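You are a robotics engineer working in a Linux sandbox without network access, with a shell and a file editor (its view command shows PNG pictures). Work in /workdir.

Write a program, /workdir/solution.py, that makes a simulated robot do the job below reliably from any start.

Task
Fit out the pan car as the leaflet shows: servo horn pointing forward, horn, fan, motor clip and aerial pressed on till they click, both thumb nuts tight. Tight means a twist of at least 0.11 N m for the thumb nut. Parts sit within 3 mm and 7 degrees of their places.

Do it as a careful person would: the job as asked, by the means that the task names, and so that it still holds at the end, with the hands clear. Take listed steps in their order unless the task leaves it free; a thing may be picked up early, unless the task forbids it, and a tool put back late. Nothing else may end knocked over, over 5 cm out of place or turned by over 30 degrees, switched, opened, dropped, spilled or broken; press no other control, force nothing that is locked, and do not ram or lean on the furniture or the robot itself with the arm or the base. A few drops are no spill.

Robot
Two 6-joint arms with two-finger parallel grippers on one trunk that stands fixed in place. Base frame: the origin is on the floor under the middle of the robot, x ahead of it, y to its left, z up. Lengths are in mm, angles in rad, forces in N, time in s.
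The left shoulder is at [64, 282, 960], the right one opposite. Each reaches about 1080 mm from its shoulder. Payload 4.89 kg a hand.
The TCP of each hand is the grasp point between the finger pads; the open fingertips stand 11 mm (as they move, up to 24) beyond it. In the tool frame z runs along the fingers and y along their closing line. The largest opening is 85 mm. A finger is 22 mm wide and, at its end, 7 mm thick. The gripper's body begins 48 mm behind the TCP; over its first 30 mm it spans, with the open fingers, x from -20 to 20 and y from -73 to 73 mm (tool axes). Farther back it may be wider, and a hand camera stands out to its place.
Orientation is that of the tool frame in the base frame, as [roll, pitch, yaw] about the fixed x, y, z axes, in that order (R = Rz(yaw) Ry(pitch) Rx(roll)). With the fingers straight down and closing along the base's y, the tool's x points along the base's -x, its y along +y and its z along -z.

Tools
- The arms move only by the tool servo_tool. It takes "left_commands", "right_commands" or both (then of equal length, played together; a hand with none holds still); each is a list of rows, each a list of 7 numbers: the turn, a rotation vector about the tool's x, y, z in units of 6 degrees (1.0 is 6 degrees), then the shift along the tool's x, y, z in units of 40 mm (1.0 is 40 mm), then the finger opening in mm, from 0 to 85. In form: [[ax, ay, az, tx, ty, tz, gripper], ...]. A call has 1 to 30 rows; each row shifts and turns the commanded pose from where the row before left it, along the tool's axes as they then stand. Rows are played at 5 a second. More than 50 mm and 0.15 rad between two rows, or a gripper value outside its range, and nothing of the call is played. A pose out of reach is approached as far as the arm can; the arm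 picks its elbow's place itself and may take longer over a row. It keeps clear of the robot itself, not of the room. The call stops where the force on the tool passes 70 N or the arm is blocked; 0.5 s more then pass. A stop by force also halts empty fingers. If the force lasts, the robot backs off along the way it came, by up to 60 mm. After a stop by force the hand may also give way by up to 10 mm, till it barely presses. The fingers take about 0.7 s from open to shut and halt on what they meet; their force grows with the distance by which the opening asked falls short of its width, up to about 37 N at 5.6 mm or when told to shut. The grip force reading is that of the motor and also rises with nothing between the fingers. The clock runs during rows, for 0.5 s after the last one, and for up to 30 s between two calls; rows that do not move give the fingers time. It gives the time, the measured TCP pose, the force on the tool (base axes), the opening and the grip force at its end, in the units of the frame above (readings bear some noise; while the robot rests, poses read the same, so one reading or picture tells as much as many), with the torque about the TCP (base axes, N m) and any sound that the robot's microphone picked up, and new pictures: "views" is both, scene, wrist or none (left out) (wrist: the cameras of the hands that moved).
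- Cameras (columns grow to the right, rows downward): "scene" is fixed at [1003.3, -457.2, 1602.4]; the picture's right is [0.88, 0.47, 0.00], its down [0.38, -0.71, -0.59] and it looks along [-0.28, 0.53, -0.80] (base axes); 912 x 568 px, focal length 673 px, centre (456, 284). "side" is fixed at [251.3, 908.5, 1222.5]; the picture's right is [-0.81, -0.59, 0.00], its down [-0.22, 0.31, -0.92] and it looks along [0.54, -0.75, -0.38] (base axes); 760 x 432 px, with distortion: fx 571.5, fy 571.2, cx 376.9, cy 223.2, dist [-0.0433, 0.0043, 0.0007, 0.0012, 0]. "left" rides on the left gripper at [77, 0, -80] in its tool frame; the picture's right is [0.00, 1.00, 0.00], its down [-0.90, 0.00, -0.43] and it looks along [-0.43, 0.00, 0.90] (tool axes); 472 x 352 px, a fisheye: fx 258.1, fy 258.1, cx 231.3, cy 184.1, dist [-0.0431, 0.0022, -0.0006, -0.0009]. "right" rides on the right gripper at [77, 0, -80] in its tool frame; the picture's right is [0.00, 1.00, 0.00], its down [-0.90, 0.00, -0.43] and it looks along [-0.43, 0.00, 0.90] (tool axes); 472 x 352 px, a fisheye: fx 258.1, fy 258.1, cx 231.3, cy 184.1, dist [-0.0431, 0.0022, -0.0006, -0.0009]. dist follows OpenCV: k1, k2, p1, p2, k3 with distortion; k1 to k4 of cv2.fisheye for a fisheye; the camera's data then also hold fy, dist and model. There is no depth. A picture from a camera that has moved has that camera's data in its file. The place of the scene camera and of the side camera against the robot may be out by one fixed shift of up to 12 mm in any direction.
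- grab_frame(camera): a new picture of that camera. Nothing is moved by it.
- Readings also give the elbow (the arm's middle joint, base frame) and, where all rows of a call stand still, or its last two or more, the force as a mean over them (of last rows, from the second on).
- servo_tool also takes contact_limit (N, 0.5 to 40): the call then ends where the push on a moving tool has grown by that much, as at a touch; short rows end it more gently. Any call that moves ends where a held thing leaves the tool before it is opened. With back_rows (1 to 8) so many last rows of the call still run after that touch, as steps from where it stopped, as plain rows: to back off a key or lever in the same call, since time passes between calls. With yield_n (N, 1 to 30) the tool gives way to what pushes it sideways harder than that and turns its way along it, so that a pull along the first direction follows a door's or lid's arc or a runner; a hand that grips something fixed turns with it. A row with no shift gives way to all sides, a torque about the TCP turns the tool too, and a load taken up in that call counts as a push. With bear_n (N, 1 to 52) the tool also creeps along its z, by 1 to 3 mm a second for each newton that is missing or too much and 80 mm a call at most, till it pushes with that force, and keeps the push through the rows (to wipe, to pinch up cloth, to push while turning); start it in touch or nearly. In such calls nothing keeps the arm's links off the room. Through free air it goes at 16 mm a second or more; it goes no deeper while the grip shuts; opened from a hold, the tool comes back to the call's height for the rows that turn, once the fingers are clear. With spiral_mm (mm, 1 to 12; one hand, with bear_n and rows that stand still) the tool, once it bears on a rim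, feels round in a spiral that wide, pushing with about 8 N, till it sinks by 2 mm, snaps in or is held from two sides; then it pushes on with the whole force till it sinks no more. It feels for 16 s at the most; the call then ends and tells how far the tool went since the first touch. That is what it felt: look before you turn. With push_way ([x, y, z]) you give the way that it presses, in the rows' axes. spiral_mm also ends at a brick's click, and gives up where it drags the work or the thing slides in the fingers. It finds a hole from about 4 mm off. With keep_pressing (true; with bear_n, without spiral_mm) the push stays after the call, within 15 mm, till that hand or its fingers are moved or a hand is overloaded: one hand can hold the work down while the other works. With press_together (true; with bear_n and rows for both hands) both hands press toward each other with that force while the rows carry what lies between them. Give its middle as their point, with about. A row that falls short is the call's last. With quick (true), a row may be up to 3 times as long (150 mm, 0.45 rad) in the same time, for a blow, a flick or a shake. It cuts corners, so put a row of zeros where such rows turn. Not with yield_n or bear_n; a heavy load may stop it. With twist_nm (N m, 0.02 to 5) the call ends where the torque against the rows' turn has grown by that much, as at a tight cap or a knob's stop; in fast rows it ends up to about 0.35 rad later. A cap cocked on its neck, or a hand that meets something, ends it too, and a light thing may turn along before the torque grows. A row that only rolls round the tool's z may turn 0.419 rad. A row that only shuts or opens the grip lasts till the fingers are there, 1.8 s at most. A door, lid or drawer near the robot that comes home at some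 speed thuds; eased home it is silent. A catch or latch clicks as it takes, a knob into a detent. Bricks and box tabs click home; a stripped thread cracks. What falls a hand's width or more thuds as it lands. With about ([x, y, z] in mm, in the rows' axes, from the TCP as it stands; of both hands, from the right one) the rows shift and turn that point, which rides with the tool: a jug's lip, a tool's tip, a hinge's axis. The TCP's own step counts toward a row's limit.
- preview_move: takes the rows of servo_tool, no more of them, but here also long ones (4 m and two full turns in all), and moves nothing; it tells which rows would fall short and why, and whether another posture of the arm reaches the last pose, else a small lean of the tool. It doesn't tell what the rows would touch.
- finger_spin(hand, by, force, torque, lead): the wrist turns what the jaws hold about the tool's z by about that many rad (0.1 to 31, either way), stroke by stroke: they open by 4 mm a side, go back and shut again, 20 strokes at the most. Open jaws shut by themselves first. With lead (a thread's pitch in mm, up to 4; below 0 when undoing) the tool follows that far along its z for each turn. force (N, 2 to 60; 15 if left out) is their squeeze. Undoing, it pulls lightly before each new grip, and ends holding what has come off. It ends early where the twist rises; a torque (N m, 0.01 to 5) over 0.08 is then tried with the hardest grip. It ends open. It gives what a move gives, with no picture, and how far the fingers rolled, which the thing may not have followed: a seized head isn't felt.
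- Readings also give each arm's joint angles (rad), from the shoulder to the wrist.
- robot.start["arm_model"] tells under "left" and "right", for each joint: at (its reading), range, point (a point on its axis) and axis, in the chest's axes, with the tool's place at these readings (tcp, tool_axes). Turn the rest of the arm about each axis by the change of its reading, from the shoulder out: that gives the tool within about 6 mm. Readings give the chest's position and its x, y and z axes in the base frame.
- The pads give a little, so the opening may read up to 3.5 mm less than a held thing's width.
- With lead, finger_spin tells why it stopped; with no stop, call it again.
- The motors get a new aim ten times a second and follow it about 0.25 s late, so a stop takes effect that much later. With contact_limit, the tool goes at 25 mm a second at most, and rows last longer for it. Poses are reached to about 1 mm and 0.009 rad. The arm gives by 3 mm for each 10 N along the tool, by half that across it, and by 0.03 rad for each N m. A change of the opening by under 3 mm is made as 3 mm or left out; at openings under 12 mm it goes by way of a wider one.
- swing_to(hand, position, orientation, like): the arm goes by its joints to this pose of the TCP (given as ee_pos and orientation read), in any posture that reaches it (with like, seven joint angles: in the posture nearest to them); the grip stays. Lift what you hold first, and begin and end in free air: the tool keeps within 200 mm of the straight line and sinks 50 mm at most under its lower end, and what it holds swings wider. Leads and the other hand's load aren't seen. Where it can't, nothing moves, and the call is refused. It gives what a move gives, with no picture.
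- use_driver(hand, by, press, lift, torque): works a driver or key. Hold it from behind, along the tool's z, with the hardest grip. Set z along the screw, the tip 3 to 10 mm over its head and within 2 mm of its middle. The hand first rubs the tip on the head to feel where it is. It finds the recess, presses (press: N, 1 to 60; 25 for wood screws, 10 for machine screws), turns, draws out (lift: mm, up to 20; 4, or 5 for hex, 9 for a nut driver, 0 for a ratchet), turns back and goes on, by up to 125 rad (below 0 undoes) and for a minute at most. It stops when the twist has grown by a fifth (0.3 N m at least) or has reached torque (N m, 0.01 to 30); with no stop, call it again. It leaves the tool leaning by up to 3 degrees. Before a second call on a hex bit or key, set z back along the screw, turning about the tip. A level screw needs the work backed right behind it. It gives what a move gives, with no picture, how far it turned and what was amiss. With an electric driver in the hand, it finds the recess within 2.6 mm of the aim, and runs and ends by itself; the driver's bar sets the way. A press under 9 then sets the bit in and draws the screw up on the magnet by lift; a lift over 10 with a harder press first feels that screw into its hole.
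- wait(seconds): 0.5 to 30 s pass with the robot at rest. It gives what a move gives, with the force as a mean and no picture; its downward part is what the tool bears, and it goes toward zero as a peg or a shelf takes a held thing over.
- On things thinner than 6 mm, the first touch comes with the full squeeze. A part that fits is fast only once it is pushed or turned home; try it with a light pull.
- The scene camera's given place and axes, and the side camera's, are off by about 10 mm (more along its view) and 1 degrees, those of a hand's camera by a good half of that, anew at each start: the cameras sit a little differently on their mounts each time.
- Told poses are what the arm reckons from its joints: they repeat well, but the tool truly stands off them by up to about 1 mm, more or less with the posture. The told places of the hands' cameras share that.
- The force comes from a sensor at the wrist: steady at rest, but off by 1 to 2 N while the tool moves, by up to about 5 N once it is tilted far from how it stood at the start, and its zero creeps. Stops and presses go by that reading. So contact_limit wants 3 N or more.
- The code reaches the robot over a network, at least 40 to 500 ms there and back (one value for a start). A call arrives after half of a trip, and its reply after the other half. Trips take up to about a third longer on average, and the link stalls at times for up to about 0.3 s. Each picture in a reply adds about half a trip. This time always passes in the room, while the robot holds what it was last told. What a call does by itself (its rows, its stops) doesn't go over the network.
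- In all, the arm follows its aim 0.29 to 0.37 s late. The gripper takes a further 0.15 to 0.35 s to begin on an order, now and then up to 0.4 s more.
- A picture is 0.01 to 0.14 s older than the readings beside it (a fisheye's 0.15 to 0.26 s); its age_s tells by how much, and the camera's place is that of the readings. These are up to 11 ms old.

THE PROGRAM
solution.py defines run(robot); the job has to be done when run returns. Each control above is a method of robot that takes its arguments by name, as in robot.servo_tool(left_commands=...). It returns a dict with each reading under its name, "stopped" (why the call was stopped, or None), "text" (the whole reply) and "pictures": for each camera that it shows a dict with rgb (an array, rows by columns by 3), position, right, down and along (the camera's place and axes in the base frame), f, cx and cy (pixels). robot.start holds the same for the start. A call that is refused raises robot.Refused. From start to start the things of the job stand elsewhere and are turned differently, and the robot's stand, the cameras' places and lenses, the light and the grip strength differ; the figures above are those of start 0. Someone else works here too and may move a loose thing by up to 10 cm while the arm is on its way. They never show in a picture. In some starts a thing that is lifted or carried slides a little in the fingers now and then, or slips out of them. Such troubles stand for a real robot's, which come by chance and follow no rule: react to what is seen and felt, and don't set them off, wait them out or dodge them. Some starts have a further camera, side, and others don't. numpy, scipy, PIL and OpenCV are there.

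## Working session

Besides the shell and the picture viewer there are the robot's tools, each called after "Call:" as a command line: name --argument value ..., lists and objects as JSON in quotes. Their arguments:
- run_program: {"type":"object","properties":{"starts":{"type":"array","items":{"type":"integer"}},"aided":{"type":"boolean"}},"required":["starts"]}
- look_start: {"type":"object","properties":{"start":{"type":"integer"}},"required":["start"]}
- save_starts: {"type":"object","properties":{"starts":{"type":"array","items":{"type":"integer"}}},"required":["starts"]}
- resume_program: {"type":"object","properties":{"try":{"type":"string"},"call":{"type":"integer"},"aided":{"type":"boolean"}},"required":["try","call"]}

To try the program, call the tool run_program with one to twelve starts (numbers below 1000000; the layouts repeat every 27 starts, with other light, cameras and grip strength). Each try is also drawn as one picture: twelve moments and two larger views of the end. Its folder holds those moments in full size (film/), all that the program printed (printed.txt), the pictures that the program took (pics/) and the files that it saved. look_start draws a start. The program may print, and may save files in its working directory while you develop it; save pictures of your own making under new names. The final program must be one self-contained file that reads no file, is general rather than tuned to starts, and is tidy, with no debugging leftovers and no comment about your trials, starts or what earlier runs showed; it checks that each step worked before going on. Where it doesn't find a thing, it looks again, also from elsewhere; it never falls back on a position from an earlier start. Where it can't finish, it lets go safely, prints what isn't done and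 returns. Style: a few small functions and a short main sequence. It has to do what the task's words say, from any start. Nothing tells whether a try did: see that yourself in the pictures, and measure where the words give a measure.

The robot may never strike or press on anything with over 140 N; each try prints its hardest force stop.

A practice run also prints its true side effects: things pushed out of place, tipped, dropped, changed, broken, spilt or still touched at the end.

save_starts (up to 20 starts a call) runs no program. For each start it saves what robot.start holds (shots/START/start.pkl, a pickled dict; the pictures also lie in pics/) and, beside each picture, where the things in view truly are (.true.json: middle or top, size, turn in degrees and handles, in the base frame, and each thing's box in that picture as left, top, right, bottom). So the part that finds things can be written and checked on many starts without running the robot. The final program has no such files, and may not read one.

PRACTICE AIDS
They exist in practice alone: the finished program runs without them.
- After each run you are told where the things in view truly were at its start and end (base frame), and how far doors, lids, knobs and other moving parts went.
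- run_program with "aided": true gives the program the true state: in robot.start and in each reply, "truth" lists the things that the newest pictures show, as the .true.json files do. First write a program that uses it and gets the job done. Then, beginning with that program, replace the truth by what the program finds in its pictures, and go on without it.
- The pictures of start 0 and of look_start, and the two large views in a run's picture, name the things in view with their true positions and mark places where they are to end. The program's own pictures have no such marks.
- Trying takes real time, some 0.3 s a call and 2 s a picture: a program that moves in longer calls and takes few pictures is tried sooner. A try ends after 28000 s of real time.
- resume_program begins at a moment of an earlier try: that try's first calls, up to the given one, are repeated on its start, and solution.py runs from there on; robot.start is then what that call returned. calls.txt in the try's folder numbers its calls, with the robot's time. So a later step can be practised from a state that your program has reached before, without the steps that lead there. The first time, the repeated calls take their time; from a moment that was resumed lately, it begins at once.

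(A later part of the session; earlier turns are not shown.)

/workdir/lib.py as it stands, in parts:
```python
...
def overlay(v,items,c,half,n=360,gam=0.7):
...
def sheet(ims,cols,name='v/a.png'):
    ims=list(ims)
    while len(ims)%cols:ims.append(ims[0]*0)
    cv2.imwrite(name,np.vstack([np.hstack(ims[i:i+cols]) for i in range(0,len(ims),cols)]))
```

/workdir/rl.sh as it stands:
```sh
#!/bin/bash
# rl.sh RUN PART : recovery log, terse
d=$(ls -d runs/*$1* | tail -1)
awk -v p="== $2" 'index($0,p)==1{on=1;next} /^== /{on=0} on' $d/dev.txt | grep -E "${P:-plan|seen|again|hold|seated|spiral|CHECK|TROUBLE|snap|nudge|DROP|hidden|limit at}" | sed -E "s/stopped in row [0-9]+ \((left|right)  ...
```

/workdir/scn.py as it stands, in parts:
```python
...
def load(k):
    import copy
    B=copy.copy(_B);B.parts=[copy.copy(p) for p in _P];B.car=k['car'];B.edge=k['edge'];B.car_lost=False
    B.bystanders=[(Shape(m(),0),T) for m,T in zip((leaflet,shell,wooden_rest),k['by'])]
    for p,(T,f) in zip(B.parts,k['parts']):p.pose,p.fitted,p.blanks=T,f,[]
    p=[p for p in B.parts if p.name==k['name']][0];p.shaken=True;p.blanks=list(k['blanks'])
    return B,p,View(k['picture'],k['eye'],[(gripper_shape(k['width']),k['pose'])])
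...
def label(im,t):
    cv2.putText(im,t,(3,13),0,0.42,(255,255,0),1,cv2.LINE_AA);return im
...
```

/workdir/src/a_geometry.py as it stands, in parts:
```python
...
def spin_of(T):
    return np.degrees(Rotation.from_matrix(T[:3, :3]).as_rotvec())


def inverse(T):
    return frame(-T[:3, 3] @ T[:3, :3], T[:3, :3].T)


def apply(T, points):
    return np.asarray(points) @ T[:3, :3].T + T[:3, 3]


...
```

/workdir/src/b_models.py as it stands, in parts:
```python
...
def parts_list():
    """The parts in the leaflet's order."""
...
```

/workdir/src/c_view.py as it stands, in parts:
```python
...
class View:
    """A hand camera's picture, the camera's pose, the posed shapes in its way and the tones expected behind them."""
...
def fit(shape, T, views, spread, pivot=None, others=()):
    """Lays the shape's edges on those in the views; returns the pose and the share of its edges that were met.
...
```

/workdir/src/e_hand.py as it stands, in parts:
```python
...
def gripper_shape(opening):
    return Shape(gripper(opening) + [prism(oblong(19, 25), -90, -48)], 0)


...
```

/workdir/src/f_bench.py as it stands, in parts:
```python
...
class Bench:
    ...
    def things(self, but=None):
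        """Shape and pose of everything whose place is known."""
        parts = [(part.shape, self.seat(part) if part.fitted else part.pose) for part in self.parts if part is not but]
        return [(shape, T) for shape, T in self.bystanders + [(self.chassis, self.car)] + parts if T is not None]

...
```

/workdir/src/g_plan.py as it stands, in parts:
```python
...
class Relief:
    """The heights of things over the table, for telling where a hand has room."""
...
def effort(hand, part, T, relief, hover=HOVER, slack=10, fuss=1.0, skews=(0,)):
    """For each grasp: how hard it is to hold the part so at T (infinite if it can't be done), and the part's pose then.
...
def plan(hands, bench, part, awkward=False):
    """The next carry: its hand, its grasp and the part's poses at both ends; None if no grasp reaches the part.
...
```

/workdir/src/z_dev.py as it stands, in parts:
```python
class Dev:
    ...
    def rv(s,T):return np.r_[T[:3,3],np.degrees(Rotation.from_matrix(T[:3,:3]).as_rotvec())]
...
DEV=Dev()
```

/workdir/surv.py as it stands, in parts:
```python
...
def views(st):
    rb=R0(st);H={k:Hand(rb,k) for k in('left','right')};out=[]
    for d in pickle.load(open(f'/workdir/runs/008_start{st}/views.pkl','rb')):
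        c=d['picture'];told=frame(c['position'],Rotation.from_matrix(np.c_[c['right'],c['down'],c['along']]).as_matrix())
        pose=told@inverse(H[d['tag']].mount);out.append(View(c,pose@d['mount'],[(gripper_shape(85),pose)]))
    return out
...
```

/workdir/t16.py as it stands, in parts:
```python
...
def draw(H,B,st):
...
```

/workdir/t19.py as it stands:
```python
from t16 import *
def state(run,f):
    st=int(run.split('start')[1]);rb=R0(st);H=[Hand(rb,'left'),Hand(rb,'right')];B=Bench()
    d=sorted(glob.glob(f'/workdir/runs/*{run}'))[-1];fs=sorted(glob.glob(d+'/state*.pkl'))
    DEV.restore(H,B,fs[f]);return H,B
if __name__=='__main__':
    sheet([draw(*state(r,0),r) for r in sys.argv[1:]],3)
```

```bash
cd /workdir; W=200 P="plan|find|seen|again|hold|seated|spiral|CHECK|TROUBLE|snap|nudge" ./rl.sh 033_start77 receiver | head -30; echo; W=200 ./rl.sh 033_start74 horn; echo;  W=200 ./rl.sh 033_start78 horn; echo;  W=200 ./rl.sh 033_start78 foam; ls runs | grep -E "start(23|50)"
```

```text
 TROUBLE no grasp reaches it
 find [0.4 0.4 0.3 0.3 0.3 0.3 0.3 0.4 0.4 0.3 0 0 0 ] [-1 -1 0 0 -1 1 1 -1 -1 0 0 0 -0.] [34 34 6 3 1 40 41 25 25 4 -8 -8 -8.] [1036.4 265.6 755.8 99.9 149.6 0 ]
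 again 0.4 tr [-0.5 -0.6 -0.1] tilt 0/179 150
 find [0.2 0.2 0.1 0.2 0.2 0.2 0.2 0.0 0.0 0.0 0.0 0 0.0 0.1 0.1 0.14] [-1 0 0 0 0 1 1 0 0 0 0 0 0 1 -1 1.] [21 -7 -11 -14 -4 -17 32 -2 -35 -2 -35 0 -23 -8 -7 -6.] [1036.0 266.1 740 0 0 112.15]
 again 0.2 tr [-1 -1.1 -0.2] tilt 0/0 75
 find [0.4 0.2 0.2 0.2 0.1 0.1 0.3 0 0 0 0.0 0.1 0 ] [-1 -1 0 0 0 0 1 0 0 0 -1 1 -1.] [22 -2 -5 -5 -4 -4 25 -8 -8 -8 -12 10 -8.] [1036.5 265.6 755.8 94.7 153.0 0 ]
 again 0.4 tr [-0.5 -0.6 -0.1] tilt 0/179 150
 find [0.2 0.2 0.1 0.2 0.2 0.2 0.2 0.0 0.0 0.0 0.0 0.0 0.0 0.2 0.2 0.36] [-1 0 0 0 0 -1 1 0 0 0 0 0 0 0 0 1.] [22 -7 -10 -14 -11 -10 33 -8 -17 -8 -17 -14 -28 1 1 5.] [1036.0 265.7 740 0 0 112.06]
 again 0.2 tr [-1 -0.7 -0.2] tilt 0/0 75
 find [0.3 0.2 0.3 0.3 0.2 0.3 0.2 0 0 0 0 0 0 0.2 0.1 0.2 0.1 0.0 0.07] [-1 -1 0 0 -1 -1 1 0 0 0 0 0 0 0 0 0 0 0 0.] [20 -7 11 14 -1 20 21 0 -8 0 -8 0 -8 5 -18 5 -18 -26 -34.] [1035.6 266.1 755.8 97.
 again 0.3 tr [-1.3 -1.1 -0.2] tilt 0/179 150
 find [0.2 0.2 0.2 0.1 0.0 0.2 0.2 0 0.0 0 0.0 0 0.0 0.1 0.1 0.37] [-1 1 -1 0 0 0 1 0 0 0 0 0 0 1 -1 1.] [22 -21 -9 -10 -35 -9 31 0 -13 0 -13 0 -27 -12 -7 9.] [1016.3 149.6 813.4 -32.1 -48.5 85.92]
 again 0.3 tr [-32.7 116.8 67.8] tilt 0/52 75
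 find strap [0.5 0.5 0.4 0.44] [1 1 1 1.] [1085.6 -190.4 740 0 0 18.45]
 find battery [0.7 0.72] [1 1.] [938.9 -57.7 740 0 0 102.47]
 find aerial [0.5 0.51] [1 1.] [899.3 486.2 740 0 0 -2.01]
 find brace [0.6 0.67] [1 1.] [741.0 401.8 740 0 0 143.33]
 find motor [0.6 0.61] [1 1.] [752.9 -130.2 739.9 0 0 144.67]
 find motor clip [0.7 0.7 0.17] [0 0 -0.] [81 82 -20.] [818.5 -266.2 746.8 4.8 125.0 125.03]
 find [0.4 0.2 0.3 0.4 0.2 0.2 0.17] [-1 0 0 -1 0 0 1.] [27 -3 18 26 -7 -7 29.] [1035.8 266.2 755.8 100.7 149.1 0 ]
 find fan [0.5 0.54] [1 1.] [716.7 78.6 740 0 0 38.94]
 find left thumb nut [0.6 0.65] [1 1.] [916.6 -190.6 740 0 0 12.34]
 find right thumb nut [0.6 0.65] [1 1.] [938.6 -140.4 740 0 0 10.97]
 find foam bumper [0.6 0.6 0.2 0.1 0.3 0.22] [1 1 1 1 1 1.] [906.9 392.2 740 0 0 92.55]
 find [0.4 0.2 0.0 0.1 0.0 0.0 0.2 0.0 0.0 0.0 0 0.0 0.05] [-1 0 0 0 0 -1 1 0 0 0 0 0 1.] [29 -3 -32 -13 -21 -12 30 -7 -18 -7 -8 -12 -25.] [1037.3 265.4 755.8 99.9 149.6 0 ]
 again 0.4 tr [0.4 -0.5 -0.1] tilt 0/179 75
 TROUBLE no grasp reaches it
 find [0.4 0.4 0.3 0.3 0.1 0.0 0.3 0.4 0.4 0.4 0 0 0 0 0 ] [-1 -1 0 0 0 0 1 1 1 -1 0 0 0 0 -0.] [32 32 6 6 -14 -31 40 12 12 39 0 -8 0 -8 -8.] [1036.2 265.7 755.8 101.0 148.9 0 ]
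 again 0.4 tr [-0.8 -0.8 -0.2] tilt 0/179 150
 find [0.2 0.0 0.1 0.1 0.1 0.1 0.2 0.1 0.1 0.1 0.1 0.1 0.35] [-1 0 0 0 0 1 1 0 0 0 0 0 1.] [24 -23 -33 -9 -20 -10 35 -7 -20 -7 -6 -9 8.] [1013.9 159.5 814.6 -35.7 -44.3 83.93]

 plan 0.3 left tilts 0.0 0.0 w 14 c [0 0 6] to [845 288 787.] 0
 seen 0.6 [0.5 0.0 0 0 0 -0.13] tr [-0.1 -0.8 -0.4] tilt 0/0
 hold 0.4 tr [-0.6 0.5 -0.4] tilt 0/0
 hold 0.1 tr [-0.2 -1.9 -13.4] tilt 2/0
 TROUBLE nothing bears it
 again 0.5 tr [-0.5 0.6 -0.4] tilt 0/0 150
 plan 0.3 left tilts 0.0 0.0 w 14 c [0 0 6] to [845 288 788.] 0
 seen 0.6 [0.8 -0.1 0 0 0 0.77] tr [0.1 -0.1 -0.4] tilt 0/0
 hold 0.3 tr [-0.3 -0.1 -0.4] tilt 0/0
 hold 0.2 tr [0.1 0 -1.4] tilt 0/0
 seated [0 0 1.]
 CHECK 0.6 [-0.6 -0.0 2.8 -1.4 3.5 1.03] loose
 #81 t227.4 l 8 {'bear_n': 50} at [846.4 287.8 820.1] err [0.9 0.5 -1.1] F [-9.1 0.5 49.7] w 0.0 heard: snap
 CHECK 0.5 [-0.7 -0.1 0.2 -0.1 -0.0 0.71] 

 plan 0.7 left tilts 10.0 9.8 w 14 c [0 0 6] to [845 288 787.] 0
 seen 0.5 [0.0 -0.5 0 0 0 0.64] tr [-0.9 0.6 -0.3] tilt 0/0
 hold 0.2 tr [1.1 0.5 -0.6] tilt 0/0
 hold 0.1 tr [-0.7 1.8 -12.1] tilt 1/0
 TROUBLE nothing bears it
 again 0.5 tr [-0.9 1.3 -0.5] tilt 0/0 150
 plan 0.7 left tilts 10.0 9.8 w 14 c [0 0 6] to [846 287 788.] 0
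 seen 0.5 [0.7 -0.9 0 0 0 0.05] tr [-0.9 0.5 -0.3] tilt 0/0
 hold 0.1 tr [-0.5 0.4 -0.3] tilt 0/0
 hold 0.2 tr [-0.5 0.4 -0.4] tilt 0/0
 seated [0 0 0.34]
 CHECK 0.4 [-1.2 -0.6 2.8 -1.7 1.7 3.47] loose
 TROUBLE it does not show in its seat
 CHECK 0.4 [-0.5 -0.7 1.8 -1.6 0.9 3.34] loose
 again 0.5 tr [0.1 0.4 -0.7] tilt 3/1 150
 plan CROWDED 1.6 left tilts 1.8 0.0 w 14 c [0 0 6] to [704 319 740.] 0
 seen 0.4 [0.0 -0.4 -0.0 -0.0 -0.0 1.31] tr [0.4 -0.3 -0.7] tilt 3/1
 hold 0.2 tr [-0.2 -0.2 -0.7] tilt 3/1
 plan 0.2 left tilts 0.0 0.0 w 14 c [0 0 6] to [845 288 787.] 0
 seen 0.6 [-0.6 -0.2 0 0 0 -0.85] tr [-0.4 0.7 -0.4] tilt 0/0
 hold 0.4 tr [-0.3 0.7 -0.4] tilt 0/0
 hold 0.2 tr [0.8 0 -1.2] tilt 0/0
 seated [0 0 1.44]
 CHECK 0.4 [0.9 -0.0 3.3 -1.2 4.1 -1.2 ] loose
 #109 t299.8 l 8 {'bear_n': 32} at [845.8 287.6 820.6] err [1 -0.1 -1.3] F [-4.8 -0.6 31.9] w 0.0 heard: snap
 CHECK 0.4 [-0.1 0.2 0.2 0.0 -0.1 -1 ] 

 plan bumper 4.0 left tilts 40.0 40.0 w 37.7 c [6 0 11] to [856 -155 740.] 0
 seen 0.4 [0.1 -1.3 0 0 0 -0.04] tr [-0.4 0.6 0 ] tilt 0/0
 hold 0.1 tr [-0.4 1.9 0.1] tilt 0/0
 plan bumper 1.2 left tilts 20.0 19.9 w 37.7 c [6 0 11] to [844 370 749.] 0
 seen 0.5 [1.0 -0.2 0 0 0 1.23] tr [-0.3 0.4 -0.1] tilt 0/0
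 hold 0.2 tr [0.7 0.8 -0.5] tilt 0/0
 hold 0.2 tr [0.2 0.8 -0.6] tilt 0/0
 seated [0 0 49.59]
 #366 t1221.8 l 8 {'bear_n': 8, 'spiral_mm': 3} at [840.9 375.8 820.9] err [2.9 -1.4 -5.4] F [0.4 -1.3 1.2] w 23.2 STOP the left tool went since the first touch: [2.4, -1.3, -5.1] | it sank and bears 
 spiral [2.8 -1.3 44.19]
 TROUBLE bumper it does not go in
 again 0.6 tr [-0.4 -0.4 -0.2] tilt 0/0 150
 plan bumper 1.2 left tilts 20.0 19.8 w 37.7 c [6 0 11] to [845 371 749.] 0
 seen 0.5 [0.1 -0.6 0 0 0 0.09] tr [0.1 -0.2 -0.2] tilt 0/0
 hold 0.2 tr [0.9 1.1 -0.5] tilt 0/0
 hold 0.2 tr [-0.7 0.3 0.2] tilt 0/0
 seated [0 0 49.04]
 #388 t1296.5 l 8 {'bear_n': 8, 'spiral_mm': 3} at [839.6 373.4 825.5] err [1.3 -3.7 -0.5] F [3.3 1.7 10.2] w 23.2 the left tool went since the first touch: [0.5, -3.2, -0.3]
 spiral [1.3 -3.7 48.54]
 TROUBLE bumper it does not go in
 again 0.6 tr [0.2 0.1 -0.2] tilt 0/0 150
 plan bumper 1.2 left tilts 20.0 19.7 w 37.7 c [6 0 11] to [844 371 749.] 0
 seen 0.5 [0.1 -0.2 0 0 0 0.12] tr [0.4 -0.2 -0.4] tilt 0/0
 hold 0.2 tr [-0.2 0.2 -0.1] tilt 0/0
 hold 0.2 tr [-1.6 0.1 -2.5] tilt 4/0
 seated [0 0 47.02]
 #411 t1365.7 l 8 {'bear_n': 8, 'spiral_mm': 3} at [834.6 378.7 778.9] err [-4.3 1.9 -52.2] F [1.4 -0.7 3.2] w 38.1 STOP the left tool went since the first touch: [-4.2, 1.8, -51.7] | it sank and bear
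 spiral [-4.3 1.9 -5.18]
 CHECK bumper 0.2 [0.0 0.4 -0.3 0.2 0.7 -0.1 ] 
008_start23
016_start23
```

```bash
cd /workdir; cat osheet.py | head -30; grep -n -E "^  (hold|wide|car) |^==|TROUBLE|#[0-9]+ t.* l [0-9]+ .*" runs/033_start74/dev.txt | sed -n '/== horn/,/TROUBLE/p' | cut -c1-220 | tail -8; python3 - <<'EOF'
import pickle
for r in ('74','78','77'):
    V=pickle.load(open(f'/workdir/runs/033_start{r}/views.pkl','rb'))
    n=0;out=[]
    for k in V:
        if 'poses' in k: out.append(f"{n}:{k['tag']}");n+=1
    print(r,' '.join(out[:45]) if r!='78' else ' '.join(out))
EOF
```

```text
import sys,glob,cv2,numpy as np
d=sorted(glob.glob(f'runs/*{sys.argv[1]}'))[-1];fs=sorted(glob.glob(d+'/o*.png'))
sel=[]
for a in sys.argv[2:]:
    sel+=list(range(int(a.split('-')[0]),int(a.split('-')[-1])+1))
ims=[cv2.resize(cv2.imread(fs[i]),(300,300),interpolation=cv2.INTER_AREA) for i in sel if i<len(fs)];cols=min(len(ims),5)
while len(ims)%cols:ims.append(ims[0]*0)
cv2.imwrite('v/a.png',np.vstack([np.hstack(ims[i:i+cols]) for i in range(0,len(ims),cols)]));print(d,len(fs))
92:    #49 t153.1 l 3  at [793.4 614.3 811.5] err [-0.1  0.2 -0.1] F [ 0.1  0.5 -0.3] w 13.9  
93:    #50 t157.6 l 18  at [845.3 287.9 836.9] err [ 0.5 -0.3 -0.8] F [-0.3  0.4  0.2] w 13.6  
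94:  wide 0.17 [1.13 0.01 1.1 ] [-0.   11.39 -0.06]
95:  hold 0.13 [ 0.01  0.   12.73] [-0.    0.01 -0.  ] truth off (tool) [ -0.2  -1.9 -13.4] tilt 2/0
96:  car 0.31 [-0.79 -0.75  1.13  0.08 -0.01  0.42]
97:    #51 t159.4 l 2  at [845.3 287.9 841.1] err [ 0.1  0.5 -0.5] F [ 0.   0.5 -0.4] w 13.6  
98:    #52 t161.2 l 2 {'contact_limit': 5} at [844.6 287.5 818.6] err [-0.6  0.1  0. ] F [0.  0.6 0. ] w 13.6  
99:  TROUBLE horn nothing bears it
74 0:seen 1:hold 2:hold 3:car 4:car 5:check 6:seen 7:hold 8:hold 9:car 10:car 11:check 12:seen 13:hold 14:hold 15:car 16:again 17:seen 18:hold 19:hold 20:car 21:car 22:check 23:car 24:check 25:seen 26:hold 27:hold 28:car 29:car 30:check 31:seen 32:seen 33:hold 34:hold 35:car 36:car 37:check 38:seen 39:hold 40:hold 41:car 42:car 43:check 44:seen
78 0:seen 1:hold 2:hold 3:car 4:car 5:check 6:seen 7:hold 8:hold 9:car 10:car 11:check 12:seen 13:hold 14:hold 15:car 16:again 17:seen 18:hold 19:hold 20:car 21:car 22:check 23:car 24:check 25:again 26:seen 27:hold 28:seen 29:hold 30:hold 31:car 32:car 33:check 34:car 35:check 36:seen 37:seen 38:hold 39:hold 40:car 41:car 42:check 43:seen 44:hold 45:hold 46:car 47:car 48:check 49:seen 50:hold 51:hold 52:car 53:car 54:check 55:seen 56:hold 57:seen 58:hold 59:hold 60:car 61:car 62:check 63:seen 64:hold 65:again 66:seen 67:hold 68:again 69:seen 70:hold 71:hold 72:car 73:car 74:check 75:seen 76:hold 77:hold 78:car 79:car 80:check 81:seen 82:hold 83:hold 84:car 85:car 86:check 87:seen 88:hold 89:hold 90:car 91:car 92:check 93:car 94:check 95:seen 96:hold 97:seen 98:hold 99:hold 100:car 101:car 102:check 103:car 104:check 105:seen 106:hold 107:seen 108:hold 109:hold 110:car 111:again 112:seen 113:hold 114:hold 115:car 116:again 117:seen 118:hold 119:hold 120:car 121:car 122:check 123:seen 124:hold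 125:hold 126:car 127:car 128:check 129:seen 130:hold 131:again 132:again 133:seen 134:hold 135:hold 136:car 137:car 138:check
77 0:seen 1:hold 2:hold 3:car 4:car 5:check 6:seen 7:hold 8:hold 9:car 10:car 11:check 12:seen 13:hold 14:hold 15:car 16:car 17:check 18:car 19:check 20:seen 21:hold 22:hold 23:car 24:car 25:check 26:again 27:again 28:again 29:again 30:again 31:again 32:again 33:again 34:again 35:again 36:again 37:again 38:again 39:again 40:again 41:again 42:again 43:again 44:again
```

```bash
cd /workdir; python3 - <<'EOF'
import cv2,numpy as np
def im(r,i):return cv2.imread(f'runs/033_start{r}/o{i:03d}.png')
rows=[[im(74,13),im(74,14),im(74,19),im(78,14),im(78,19)],[im(78,108),im(78,109),im(78,110),im(78,114),im(78,119)],[im(77,26),im(77,27),im(77,28),im(77,29),im(77,31)]]
cv2.imwrite('v/a.png',np.vstack([np.hstack(r) for r in rows]))
EOF
```

```text
(no output)
```

View /workdir/v/a.png

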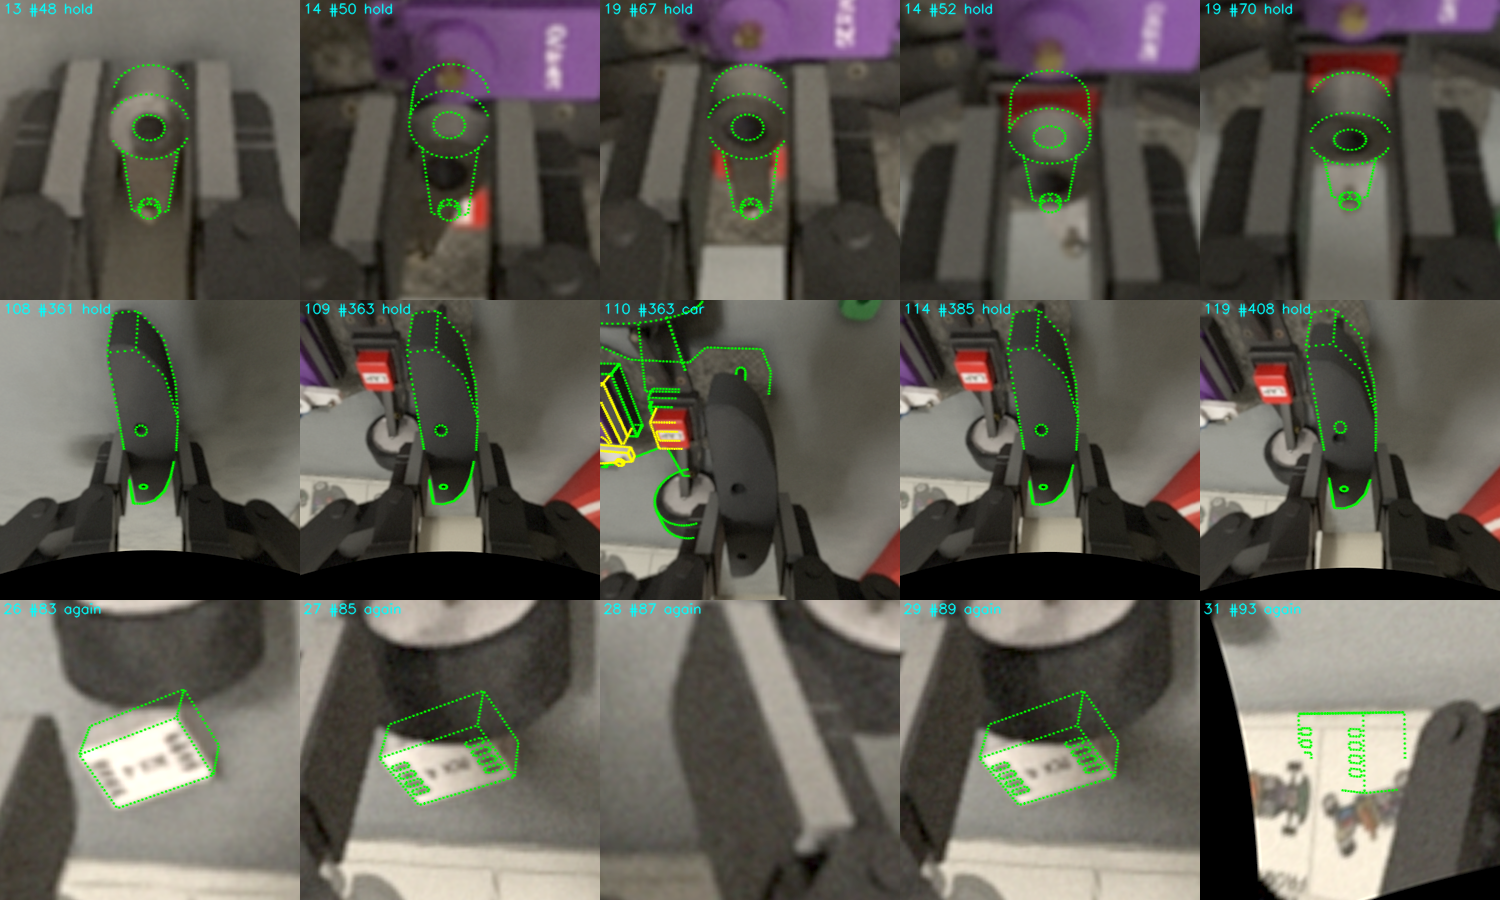

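```bash
cd /workdir; for d in runs/02[6-8]* runs/03[013]*; do echo "${d:5:12} $(awk '/^== /{on=($0~"== foam")} on' $d/dev.txt | grep -E "plan|seated|  spiral" | sed -E 's/.*tilts ([0-9]+)[0-9.]* ([0-9]+).*/t\1,\2/; s/ +/ /g; s/seated \[ ?0\. 0\./S/; s/spiral/SP/' | tr '\n' ' ' | cut -c1-130)"; done; for d in runs/02[6-8]* runs/03[013]*; do echo "${d:5:12} $(awk '/^== /{on=($0~"== horn")} on' $d/dev.txt | grep -E -B1 "^  (wide|hold|CHECK)|TROUBLE" | grep -v "^--" | sed -E 's/.* w ([0-9.]+).*/w\1/; s/.*hold ([0-9.]+) \[[^]]*\] \[.* +([-0-9.]+) *\] .*/h\1\/\2/; s/.*CHECK horn ([0-9.]+) \[.* +([-0-9.]+) *\].*/C\2/; s/.*TROUBLE.*/TR/' | grep -E "^(w[0-9]|h0|C|TR)" | tr '\n' ' ' | cut -c1-130)"; done
```

```text
026_start11 t0,0  S 48.7]  SP [-0.23 -0.86 1.9 ] 
026_start17 t0,0  S 48.82]  SP [-0.02 -0.88 2.32] 
026_start20 t0,0  S 49.35]  SP [-0.35 1.47 2.65] 
026_start21 t0,0  S 49.16]  SP [ 0.44 -1.05 2.66] 
027_start16 t0,0  S 49.]  SP [-1.13 2.14 2.1 ] 
027_start24 t40,40 t10,9  S 48.45]  SP [-0.55 0.24 1.85] 
027_start25 t0,0  S 49.36]  SP [-1.83 -0.74 2.96] 
027_start26 t0,0 t0,0  S 48.94]  SP [-0.44 -0.19 2.34] 
027_start27 t0,0  S 48.64]  SP [-0.52 -0.97 2.04] 
027_start29 t0,0  S 49.43]  SP [-1.54 -0.76 3.33] t0,0  S 49.86]  SP [-0.61 -0.45 3.46] t0,0  S 49.72]  SP [-0.25 -3.33 3.22] t0,0  S 49.14]  
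027_start30 t0,0  S 48.57]  SP [-0.95 0.36 2.27] 
027_start31 t0,0  S 49.1]  SP [-0.41 -1.25 2.6 ] 
028_start28 t0,0  S 48.9]  SP [ 0.41 1.54 -1.6 ] 
028_start32 
028_start33 t10,10  S 48.27]  SP [-1.39 -0.33 -2.03] 
028_start34 t0,0  S 47.97]  SP [-2.19 1.85 -2.13] 
028_start35 t0,0  S 49.29]  SP [-1.96 0.93 -1.21] 
028_start36 t0,0  S 48.59]  SP [-0.65 -0.36 -1.51] 
028_start37 t0,0  S 48.68]  SP [-0.1 3.55 -1.52] 
028_start57 t0,0  S 48.96]  SP [-0.72 -0.18 -1.14] 
030_start42 
030_start43 
030_start44 
031_start28 
031_start35 
031_start43 
033_start55 t0,0  S 49.01]  SP [-1.3 -0.48 -1.29] 
033_start58 t0,0  S 49.27]  SP [-0.97 -0.75 -0.83] 
033_start65 t0,0  S 49.07]  SP [-1.11 -1.06 -1.33] 
033_start74 t0,0  S 48.83]  SP [-2.27 0.56 -1.27] 
033_start77 
033_start78 t40,40 t20,19  S 49.59]  SP [ 2.86 -1.38 44.19] t20,19  S 49.04]  SP [ 1.32 -3.73 48.54] t20,19  S 47.02]  SP [-4.31 1.94 -5.18] 
026_start11 w14.1 h0.29/-1.03 w14.1 h0.27/-0.01 C1.68 C1.39 
026_start17 w14.0 h0.42/0.53 w14.0 h0.38/-0.71 w14.0 h0.37/-0. C-0.79 C-0.14 
026_start20 w13.9 h0.35/-0.93 w13.9 h0.32/-0. C1.97 C2.45 
026_start21 w14.0 h0.48/-0.83 w14.0 h0.28/-0.01 C1.38 C2.93 
027_start16 w13.9 h0.44/0.31 w13.9 h0.38/-0. C2. C1.43 
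027_start24 w14.0 h0.26/-0.57 w14.0 h0.27/-0. C0.36 C1.33 
027_start25 w14.0 h0.44/-0.06 w14.0 h0.32/-0. C-0.06 C0.7 
027_start26 w14.0 h0.33/-0.43 w14.0 h0.27/0.02 C-0.09 C-0.17 
027_start27 w13.4 h0.19/-0.08 w13.4 h0.16/0.01 w13.4 TR w13.4 h0.25/-0.11 w14.1 h0.35/0.05 w14.1 h0.3/-0. C14.96 TR C14.4 w14.1 h0.33/-0.32 w1
027_start29 w13.9 h0.35/-0.74 w13.9 h0.36/-0. C0.67 C1.39 
027_start30 w14.0 h0.4/-0.03 w14.0 h0.28/-0.01 C0.62 C1.99 
027_start31 w14.0 h0.48/-0.33 w14.0 h0.39/0.01 C-0.14 C0.6 
028_start28 w14.1 h0.36/0.5 w14.1 h0.28/-0.01 C-4.48 TR C-1.89 C-2.18 C-2.77 
028_start32 w14.0 h0.28/-0.17 w14.0 h0.35/-0. C-2.52 C-1.75 
028_start33 w14.1 h0.31/0.45 w14.1 h0.25/0.01 C0.87 C0.42 
028_start34 w13.9 h0.48/1.06 w13.9 h0.33/0.01 C0.1 C0.81 
028_start35 w14.1 h0.4/-1.07 w14.1 h0.37/-0.02 C2.61 C2.36 
028_start36 w14.1 h0.3/0.62 w14.1 h0.25/-0.01 C-1.53 C-0.48 
028_start37 w14.1 h0.33/-0.3 w14.1 h0.32/-0.03 C0.91 C1.04 
028_start57 w14.0 h0.46/1.09 w14.0 h0.32/0.02 C0.75 C1.42 
030_start42 
030_start43 
030_start44 
031_start28 h0.32/-0.4 h0.38/-1.2 C1.33 C1.75 
031_start35 h0.38/-0.5 h0.4/-1.2 C0.95 C1.2 
031_start43 h0.5/-0.4 h0.36/-0.2 C-0.22 C-0.43 
033_start55 w14.1 h0.39/-0.4 w14.1 h0.3/-1.7 C1.33 C2.43 
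033_start58 w14.1 h0.48/-0.4 w14.1 h0.31/0.4 C-2.76 C-2.56 
033_start65 w14.0 h0.29/-0.4 w14.0 h0.29/-0.5 C0. C1.6 
033_start74 w13.9 h0.42/-0.4 w13.6 h0.13/-13.4 w13.6 TR w13.9 h0.32/-0.4 w13.9 h0.24/-1.4 C1.03 C0.71 
033_start77 w14.0 h0.5/-0.4 w14.0 h0.33/-1.3 C-0.03 C0.47 
033_start78 w14.0 h0.2/-0.6 w13.7 h0.13/-12.1 w13.7 TR w14.0 h0.19/-0.3 w14.0 h0.23/-0.4 C3.47 TR C3.34 w14.0 h0.27/-0.7 w14.0 h0.47/-0.4 w14.awk: fatal: cannot open file `runs/030_start42/dev.txt' for reading: No such file or directory
awk: fatal: cannot open file `runs/030_start43/dev.txt' for reading: No such file or directory
awk: fatal: cannot open file `runs/030_start44/dev.txt' for reading: No such file or directory
awk: fatal: cannot open file `runs/030_start42/dev.txt' for reading: No such file or directory
awk: fatal: cannot open file `runs/030_start43/dev.txt' for reading: No such file or directory
awk: fatal: cannot open file `runs/030_start44/dev.txt' for reading: No such file or directory
```

```bash
cd /workdir; for r in 78 74 55; do awk '/^== /{on=($0~"== foam")} on' runs/033_start$r/dev.txt | grep -E -B3 -A2 "spiral_mm" | grep -E "^    #|car" | sed -E 's/stopped in row [0-9]+ \(left hand\)://; s/; the commanded.*//; s/ +/ /g' | cut -c1-330; echo; done; awk '/^== /{on=($0~"== foam")} on' runs/027_start29/dev.txt | grep -E "spiral|TROUB|CHECK" | cut -c1-250 | head -8
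```

```text
 #364 t1214.4 l 3 at [838.1 377.1 834.6] err [ 0.1 -0.1 -0.1] F [ 0.7 -0.9 1.2] w 23.2 
 #365 t1215.9 l 3 {'contact_limit': 5} at [838.4 377.2 826.3] err [ 0.4 0. 58.6] F [ 1.2 -0.6 2.2] w 23.2 STOP touch
 #366 t1221.8 l 8 {'bear_n': 8, 'spiral_mm': 3} at [840.9 375.8 820.9] err [ 2.9 -1.4 -5.4] F [ 0.4 -1.3 1.2] w 23.2 STOP the left tool went since the first touch: [2.4, -1.3, -5.1] | it sank and bears again, or is held from two sides
 #386 t1277.4 l 3 at [838.7 376.7 834.9] err [ 0.4 -0.4 -0.1] F [ 0.4 -0.3 0.8] w 23.2 
 #387 t1279.0 l 3 {'contact_limit': 5} at [839. 376.7 826. ] err [ 0.7 -0.4 58. ] F [ 0.9 -0.5 2.4] w 23.2 STOP touch
 #388 t1296.5 l 8 {'bear_n': 8, 'spiral_mm': 3} at [839.6 373.4 825.5] err [ 1.3 -3.7 -0.5] F [ 3.3 1.7 10.2] w 23.2 the left tool went since the first touch: [0.5, -3.2, -0.3]
 #389 t1297.5 l 1 at [838.5 373.4 825.8] err [-1.1 0. 0.3] F [1.6 0.8 3.7] w 23.2 
 #409 t1352.6 l 2 at [839. 376.9 841.5] err [ 0.1 0.1 -0.6] F [ 0.3 -1.6 1.5] w 23.2 
 #410 t1354.2 l 3 {'contact_limit': 5} at [839.4 377. 831.1] err [ 0.5 0.2 56. ] F [ 1.2 -0.6 2.3] w 23.2 STOP touch
 #411 t1365.7 l 8 {'bear_n': 8, 'spiral_mm': 3} at [834.6 378.7 778.9] err [ -4.3 1.9 -52.2] F [ 1.4 -0.7 3.2] w 38.1 STOP the left tool went since the first touch: [-4.2, 1.8, -51.7] | it sank and bears again, or is held from two sides
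 #412 t1367.6 l 3 at [834.5 378.8 778.9] err [-0.1 0.1 0. ] F [ 1. -0.8 1.5] w 41.7 

 #349 t1183.0 l 3 at [842.5 375.2 832.2] err [ 0.2 0.3 -0.3] F [ 0.7 -0.5 0.4] w 23.2 
 #350 t1184.6 l 3 {'contact_limit': 5} at [842.7 374.8 823.3] err [ 0.4 -0.1 57.8] F [ 1. -0.4 1.4] w 23.2 STOP touch
 #351 t1195.0 l 8 {'bear_n': 8, 'spiral_mm': 3} at [840. 375.5 773.2] err [ -2.3 0.6 -50.1] F [0.7 0.1 0.9] w 38.1 STOP the left tool went since the first touch: [-3.0, 0.8, -50.3] | it sank and bears again, or is held from two sides
 #352 t1196.9 l 3 at [840.6 376. 773.2] err [0.6 0.5 0. ] F [ 0.6 -0.1 0.5] w 41.5 

 #353 t1127.0 l 3 at [862. 265.6 832.9] err [0.4 0.2 0.6] F [-0.6 0.9 0.3] w 23.2 
 #354 t1128.5 l 3 {'contact_limit': 5} at [861.9 265.6 823.3] err [ 0.3 0.2 58. ] F [-0.7 0.8 0.7] w 23.2 STOP touch
 #355 t1137.5 l 8 {'bear_n': 8, 'spiral_mm': 3} at [860.3 264.9 773. ] err [ -1.3 -0.5 -50.3] F [-0.7 0.7 1.1] w 38.0 STOP the left tool went since the first touch: [-1.6, -0.7, -50.3] | it sank and bears again, or is held from two sides
 #356 t1139.2 l 3 at [860.5 265.3 773. ] err [0.2 0.4 0. ] F [-0.3 3.1 0.1] w 41.6 

    #302 t1042.2 l 8 {'bear_n': 8, 'spiral_mm': 3} at [844.3 427.5 772.8] err [ -1.4  -0.3 -50.4] F [-0.4 -2.2  0.9] w 38.0 STOP the left tool went since the first touch: [-1.9, -0.3, -50.4] | stopped in row 8 (left hand): it sank and bears again, or
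  spiral [-1.54 -0.76  3.33]
  TROUBLE foam bumper it does not go in
    #320 t1103.4 l 8 {'bear_n': 8, 'spiral_mm': 3} at [843.5 426.7 773.6] err [ -0.5  -0.7 -50.3] F [-0.7 -2.1  0.7] w 38.0 STOP the left tool went since the first touch: [-1.0, -0.8, -50.3] | stopped in row 8 (left hand): it sank and bears again, or
  spiral [-0.61 -0.45  3.46]
  TROUBLE foam bumper it does not go in
    #338 t1165.8 l 8 {'bear_n': 8, 'spiral_mm': 3} at [842.6 423.2 773.4] err [ -0.   -3.7 -50.4] F [-0.9 -2.   0.4] w 38.0 STOP the left tool went since the first touch: [-0.4, -3.7, -50.3] | stopped in row 8 (left hand): it sank and bears again, or
  spiral [-0.25 -3.33  3.22]
```

```bash
cd /workdir; export OMP_NUM_THREADS=1; cat > t35.py <<'EOF'
from scn import *
horn=[p for p in parts_list() if p.name=='horn'][0];ims=[]
for d in sorted(glob.glob('runs/02[6-8]*')+glob.glob('runs/033*')):
    V=[k for k in pickle.load(open(d+'/views.pkl','rb')) if k['tag']=='prior' and k['name']=='horn' and k['spread'][2]==3]
    for k in V:
        v=View(k['picture'],k['eye'],[(gripper_shape(k['width']),k['pose'])]);out=[]
        for sp in ((0.1,0.001,3,0.01,0.3,0.1),(0.1,0.001,3,0.01,0.3,8),(0.3,0.001,2,0.01,0.3,10)):
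            T,m=fit(horn.shape,k['T'],[v],sp,k['pivot']);e=inverse(k['T'])@T;out.append(f"m{m:.2f} z{e[2,3]:5.1f} yaw{spin_of(e)[2]:5.1f}")
            if sp[5]==8 and abs(spin_of(e)[2])>2.5:ims.append(label(overlay(v,[(horn.shape,T)],apply(T,horn.shape.middle),28,300,0.6),d[5:]))
        print(d[5:],' | '.join(out))
sheet(ims,5)
EOF
python3 t35.py
```

```text
028_start28 m0.28 z -0.0 yaw  0.0 | m0.35 z -0.0 yaw  1.6 | m0.35 z  0.1 yaw  1.6
028_start32 m0.35 z -0.0 yaw  0.0 | m0.35 z  0.0 yaw  0.2 | m0.35 z -0.0 yaw  0.2
028_start33 m0.25 z -0.2 yaw -0.0 | m0.26 z -0.2 yaw -0.9 | m0.26 z -0.1 yaw -0.9
028_start34 m0.33 z -0.1 yaw -0.0 | m0.32 z -0.1 yaw -0.5 | m0.33 z  0.0 yaw -0.5
028_start35 m0.37 z -0.3 yaw  0.0 | m0.41 z -0.3 yaw  0.6 | m0.41 z -0.3 yaw  0.6
028_start36 m0.25 z -0.0 yaw  0.0 | m0.28 z -0.1 yaw  1.5 | m0.28 z -0.1 yaw  1.5
028_start37 m0.32 z -0.1 yaw  0.0 | m0.35 z -0.0 yaw  0.9 | m0.35 z  0.1 yaw  0.9
028_start57 m0.32 z -0.2 yaw -0.0 | m0.39 z -0.1 yaw -1.2 | m0.40 z -0.2 yaw -1.3
033_start55 m0.30 z -0.2 yaw  0.0 | m0.30 z -0.2 yaw -0.0 | m0.30 z -0.2 yaw -0.0
033_start58 m0.31 z  1.4 yaw  0.0 | m0.32 z -0.0 yaw  0.2 | m0.32 z  1.3 yaw  0.2
033_start65 m0.29 z -0.0 yaw  0.0 | m0.30 z  0.0 yaw  0.6 | m0.30 z -0.1 yaw  0.6
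033_start74 m0.13 z-12.7 yaw  0.0 | m0.17 z-12.2 yaw 17.9 | m0.25 z  0.2 yaw-15.6
033_start74 m0.24 z -0.4 yaw  0.0 | m0.27 z -0.2 yaw  1.7 | m0.27 z -0.2 yaw  1.7
033_start77 m0.33 z  0.1 yaw -0.0 | m0.33 z  0.2 yaw -0.4 | m0.34 z  0.0 yaw -0.4
033_start78 m0.13 z-10.8 yaw -0.0 | m0.23 z -1.0 yaw 12.3 | m0.24 z -1.0 yaw 12.5
033_start78 m0.23 z -0.2 yaw  0.0 | m0.24 z -0.2 yaw  0.8 | m0.25 z -0.2 yaw  0.8
033_start78 m0.25 z  0.0 yaw -0.0 | m0.25 z  0.1 yaw -0.3 | m0.25 z  0.0 yaw -0.3
```

View /workdir/v/a.png

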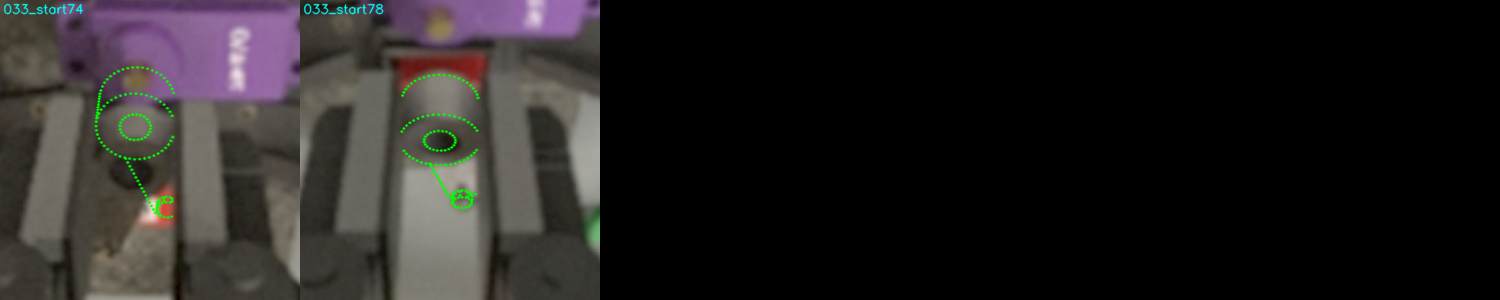

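```bash
cd /workdir; export OMP_NUM_THREADS=1; grep -A3 "== receiver" runs/016_start23/dev.txt | cut -c1-200; sed -n '/== receiver/,/== fan/p' runs/016_start23/dev.txt | grep -E "plan|seen|TROUB|seated" | cut -c1-160; cat t16.py | head -50; cat > t36.py <<'EOF'
from t19 import *
DEV.log=print
H,B=state('033_start77',4);p=B.parts[4];print(p.name,DEV.rv(p.pose),DEV.rv(B.car))
rel=Relief(B.things(but=p))
for sk in range(-60,61,10):
    c,s=effort(H[0],p,p.pose,rel,skews=[sk]);print(sk,c.min(),end='; ')
print()
for hv in (45,25,10):
  for sl in (10,6):
    c,s=effort(H[0],p,p.pose,rel,hover=hv,slack=sl,skews=range(-60,61,5));print(hv,sl,c.min())
print(plan(H,B,p,True))
sheet([draw(H,B,'77')],1)
EOF
python3 t36.py
```

```text
== receiver
  plan receiver 1.56 left tilts 20.0 19.88 grasp [-0.   -1.43 32.47] to [857.83 190.85 749.34]
    #69 t196.2 l 11  at [1039.2  263.8  817.6] err [ 0.7 -0.6  0.1] F [-0.5  1.   0.2] w 85.2  
 find receiver [0.18 0.14 0.13 0.42 0.16 0.42] [1037.32  265.79  740.      0.     -0.    113.02]
  plan receiver 1.56 left tilts 20.0 19.88 grasp [-0.   -1.43 32.47] to [857.83 190.85 749.34]
  seen 0.42 [ 1.58  2.37  0.    0.   -0.   13.52] truth off (tool) [ 0.4 -0.7 -0.2]
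  seated [ 0.    0.   -0.12]
from surv import *
def load(st):
    rb=R0(st);H=[Hand(rb,'left'),Hand(rb,'right')];B=Bench()
    for n,T in truth(st):
        if n=='car':B.car=T
        else:[p for p in B.parts if p.name.endswith(n) and p.pose is None][0].pose=T
    return H,B
def draw(H,B,st):
    im=np.full((650,1150,3),60,np.uint8)
    pr=lambda p:np.stack([750-p[...,1],1200-p[...,0]],-1)
    for sh,T in B.things():
        i,c=paint(sh,T,T[:3,3]+(0,0,1e4),pr,im.shape[:2]);col=np.exp(np.linalg.solve(np.array([[0.25,0.25,0.25],[0.9,-0.9,0],[0.45,0.45,-0.9]]),(i[c>0]+PAINTS['table']).T).T)-25
        im[c>0]=np.clip(col[:,::-1]+50,0,255)
    for h in H:cv2.circle(im,tuple(map(int,pr(h.base))),924,(0,255,0),1)
    cv2.line(im,(0,590),(1150,590),(255,255,255));cv2.putText(im,str(st),(10,50),0,1.5,(0,255,255),3)
    return cv2.resize(im,None,fx=0.55,fy=0.55,interpolation=cv2.INTER_AREA)
if __name__=='__main__':
    sheet([draw(*load(int(s)),s) for s in sys.argv[1:]],3)
receiver [1037.23  266.77  755.8   102.4   148.03    0.  ] [895.1  166.95 739.1    0.11  -0.09  90.03]
-60 inf; -50 inf; -40 inf; -30 inf; -20 inf; -10 inf; 0 inf; 10 inf; 20 inf; 30 inf; 40 inf; 50 inf; 60 inf; 
45 10 inf
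45 6 inf
25 10 inf
25 6 inf
10 10 inf
10 6 inf
None
```

View /workdir/v/a.png

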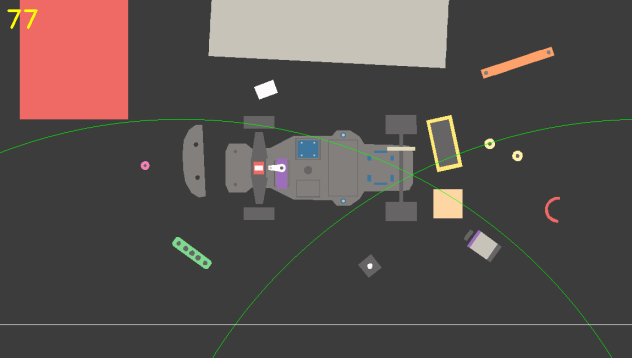

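```bash
cd /workdir; export OMP_NUM_THREADS=1; grep -m3 "find receiver" runs/033_start77/dev.txt | cut -c1-220; cat surv.py; echo; for d in runs/02[6-8]* runs/03[13]*; do sed -n '1,/^== /p' $d/dev.txt | grep " find " | python3 -c "
import sys,re
o=[]
for l in sys.stdin:
    m=re.match(r' find (.*?) \[(.*?)\]',l);s=max(float(x) for x in m[2].split())
    if s<0.4:o.append(f'{m[1]} {s}')
print('${d:5}',o)"; done | grep -v "\[\]"
```

```text
 find receiver [0.2  0.19 0.13] [1. 1. 1.]  [1037.6   266.08  740.     -0.     -0.    111.38]
 find receiver [0.2  0.44 0.29 0.29 0.31 0.2  0.19] [ 1. -1. -0.  0. -1.  1.  1.] [25. 25.  2.  4.  6. 23. 26.] [1037.23  266.77  755.8   102.4   148.03    0.  ]
 find receiver [0.49 0.49 0.38 0.37 0.34 0.33 0.34 0.44 0.44 0.38 0.   0.   0.  ] [-1. -1. -0.  0. -1.  1.  1. -1. -1.  0.  0. -0. -0.] [34. 34.  6.  3.  1. 40. 41. 25. 25.  4. -8. -8. -8.] [1036.45  265.61  755.8    99.
from lib import *
STARTS=[1,3,8,13,14,18,23,24,26]
class R0:
    def __init__(s,st):s.start=pickle.load(open(f'/workdir/shots/{st%27}/start.pkl','rb'))
def views(st):
    rb=R0(st);H={k:Hand(rb,k) for k in('left','right')};out=[]
    for d in pickle.load(open(f'/workdir/runs/008_start{st}/views.pkl','rb')):
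        c=d['picture'];told=frame(c['position'],Rotation.from_matrix(np.c_[c['right'],c['down'],c['along']]).as_matrix())
        pose=told@inverse(H[d['tag']].mount);out.append(View(c,pose@d['mount'],[(gripper_shape(85),pose)]))
    return out
NAMES={'lap transponder':'transponder','steering servo':'servo','servo horn':'horn','speed controller':'speed controller','radio receiver':'receiver','cooling fan':'fan','brushless motor':'motor','motor clip':'motor clip','short race battery':'battery','battery strap':'strap','thumb nut':'nut','foam bumper':'foam bumper','bumper brace':'brace','aerial mast':'aerial','pan car chassis':'car'}
def pose_of(t):
    n=NAMES[t['name']];T=shift(t['centre'][0],t['centre'][1],t['foot_top_z'][0])@turn(z=t['yaw'])
    return n,T@{'horn':turn(z=180)@shift(-8.5),'motor':turn(z=180)@shift(0,6.6),'motor clip':shift(0,12.5,6.8)@turn(x=90),'foam bumper':turn(z=180)@shift(-6),'car':turn(z=180),'servo':turn(z=180)}.get(n,np.eye(4))
def truth(st):
    th={}
    for f in sorted(glob.glob(f'/workdir/shots/{st%27}/pics/*.true.json')):
        for t in json.load(open(f))['things']:th[t['name'],tuple(t['centre'])]=t
    return [pose_of(t) for t in th.values()]
def kept(run,tag=None):
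    d=sorted(glob.glob(f'/workdir/runs/*{run}*'))[-1];out=[]
    for k in pickle.load(open(d+'/views.pkl','rb')):
        if tag in(None,k['tag']):
            v=View(k['picture'],k['eye'],[(gripper_shape(k.get('width',85)),k['pose'])]);v.k=k;out.append(v)
    return out

028_start36 ['servo 0.27', 'servo 0.28', 'receiver 0.38']
028_start37 ['right thumb nut 0.32']
033_start55 ['receiver 0.38']
033_start77 ['receiver 0.2']
033_start78 ['receiver 0.38']
```

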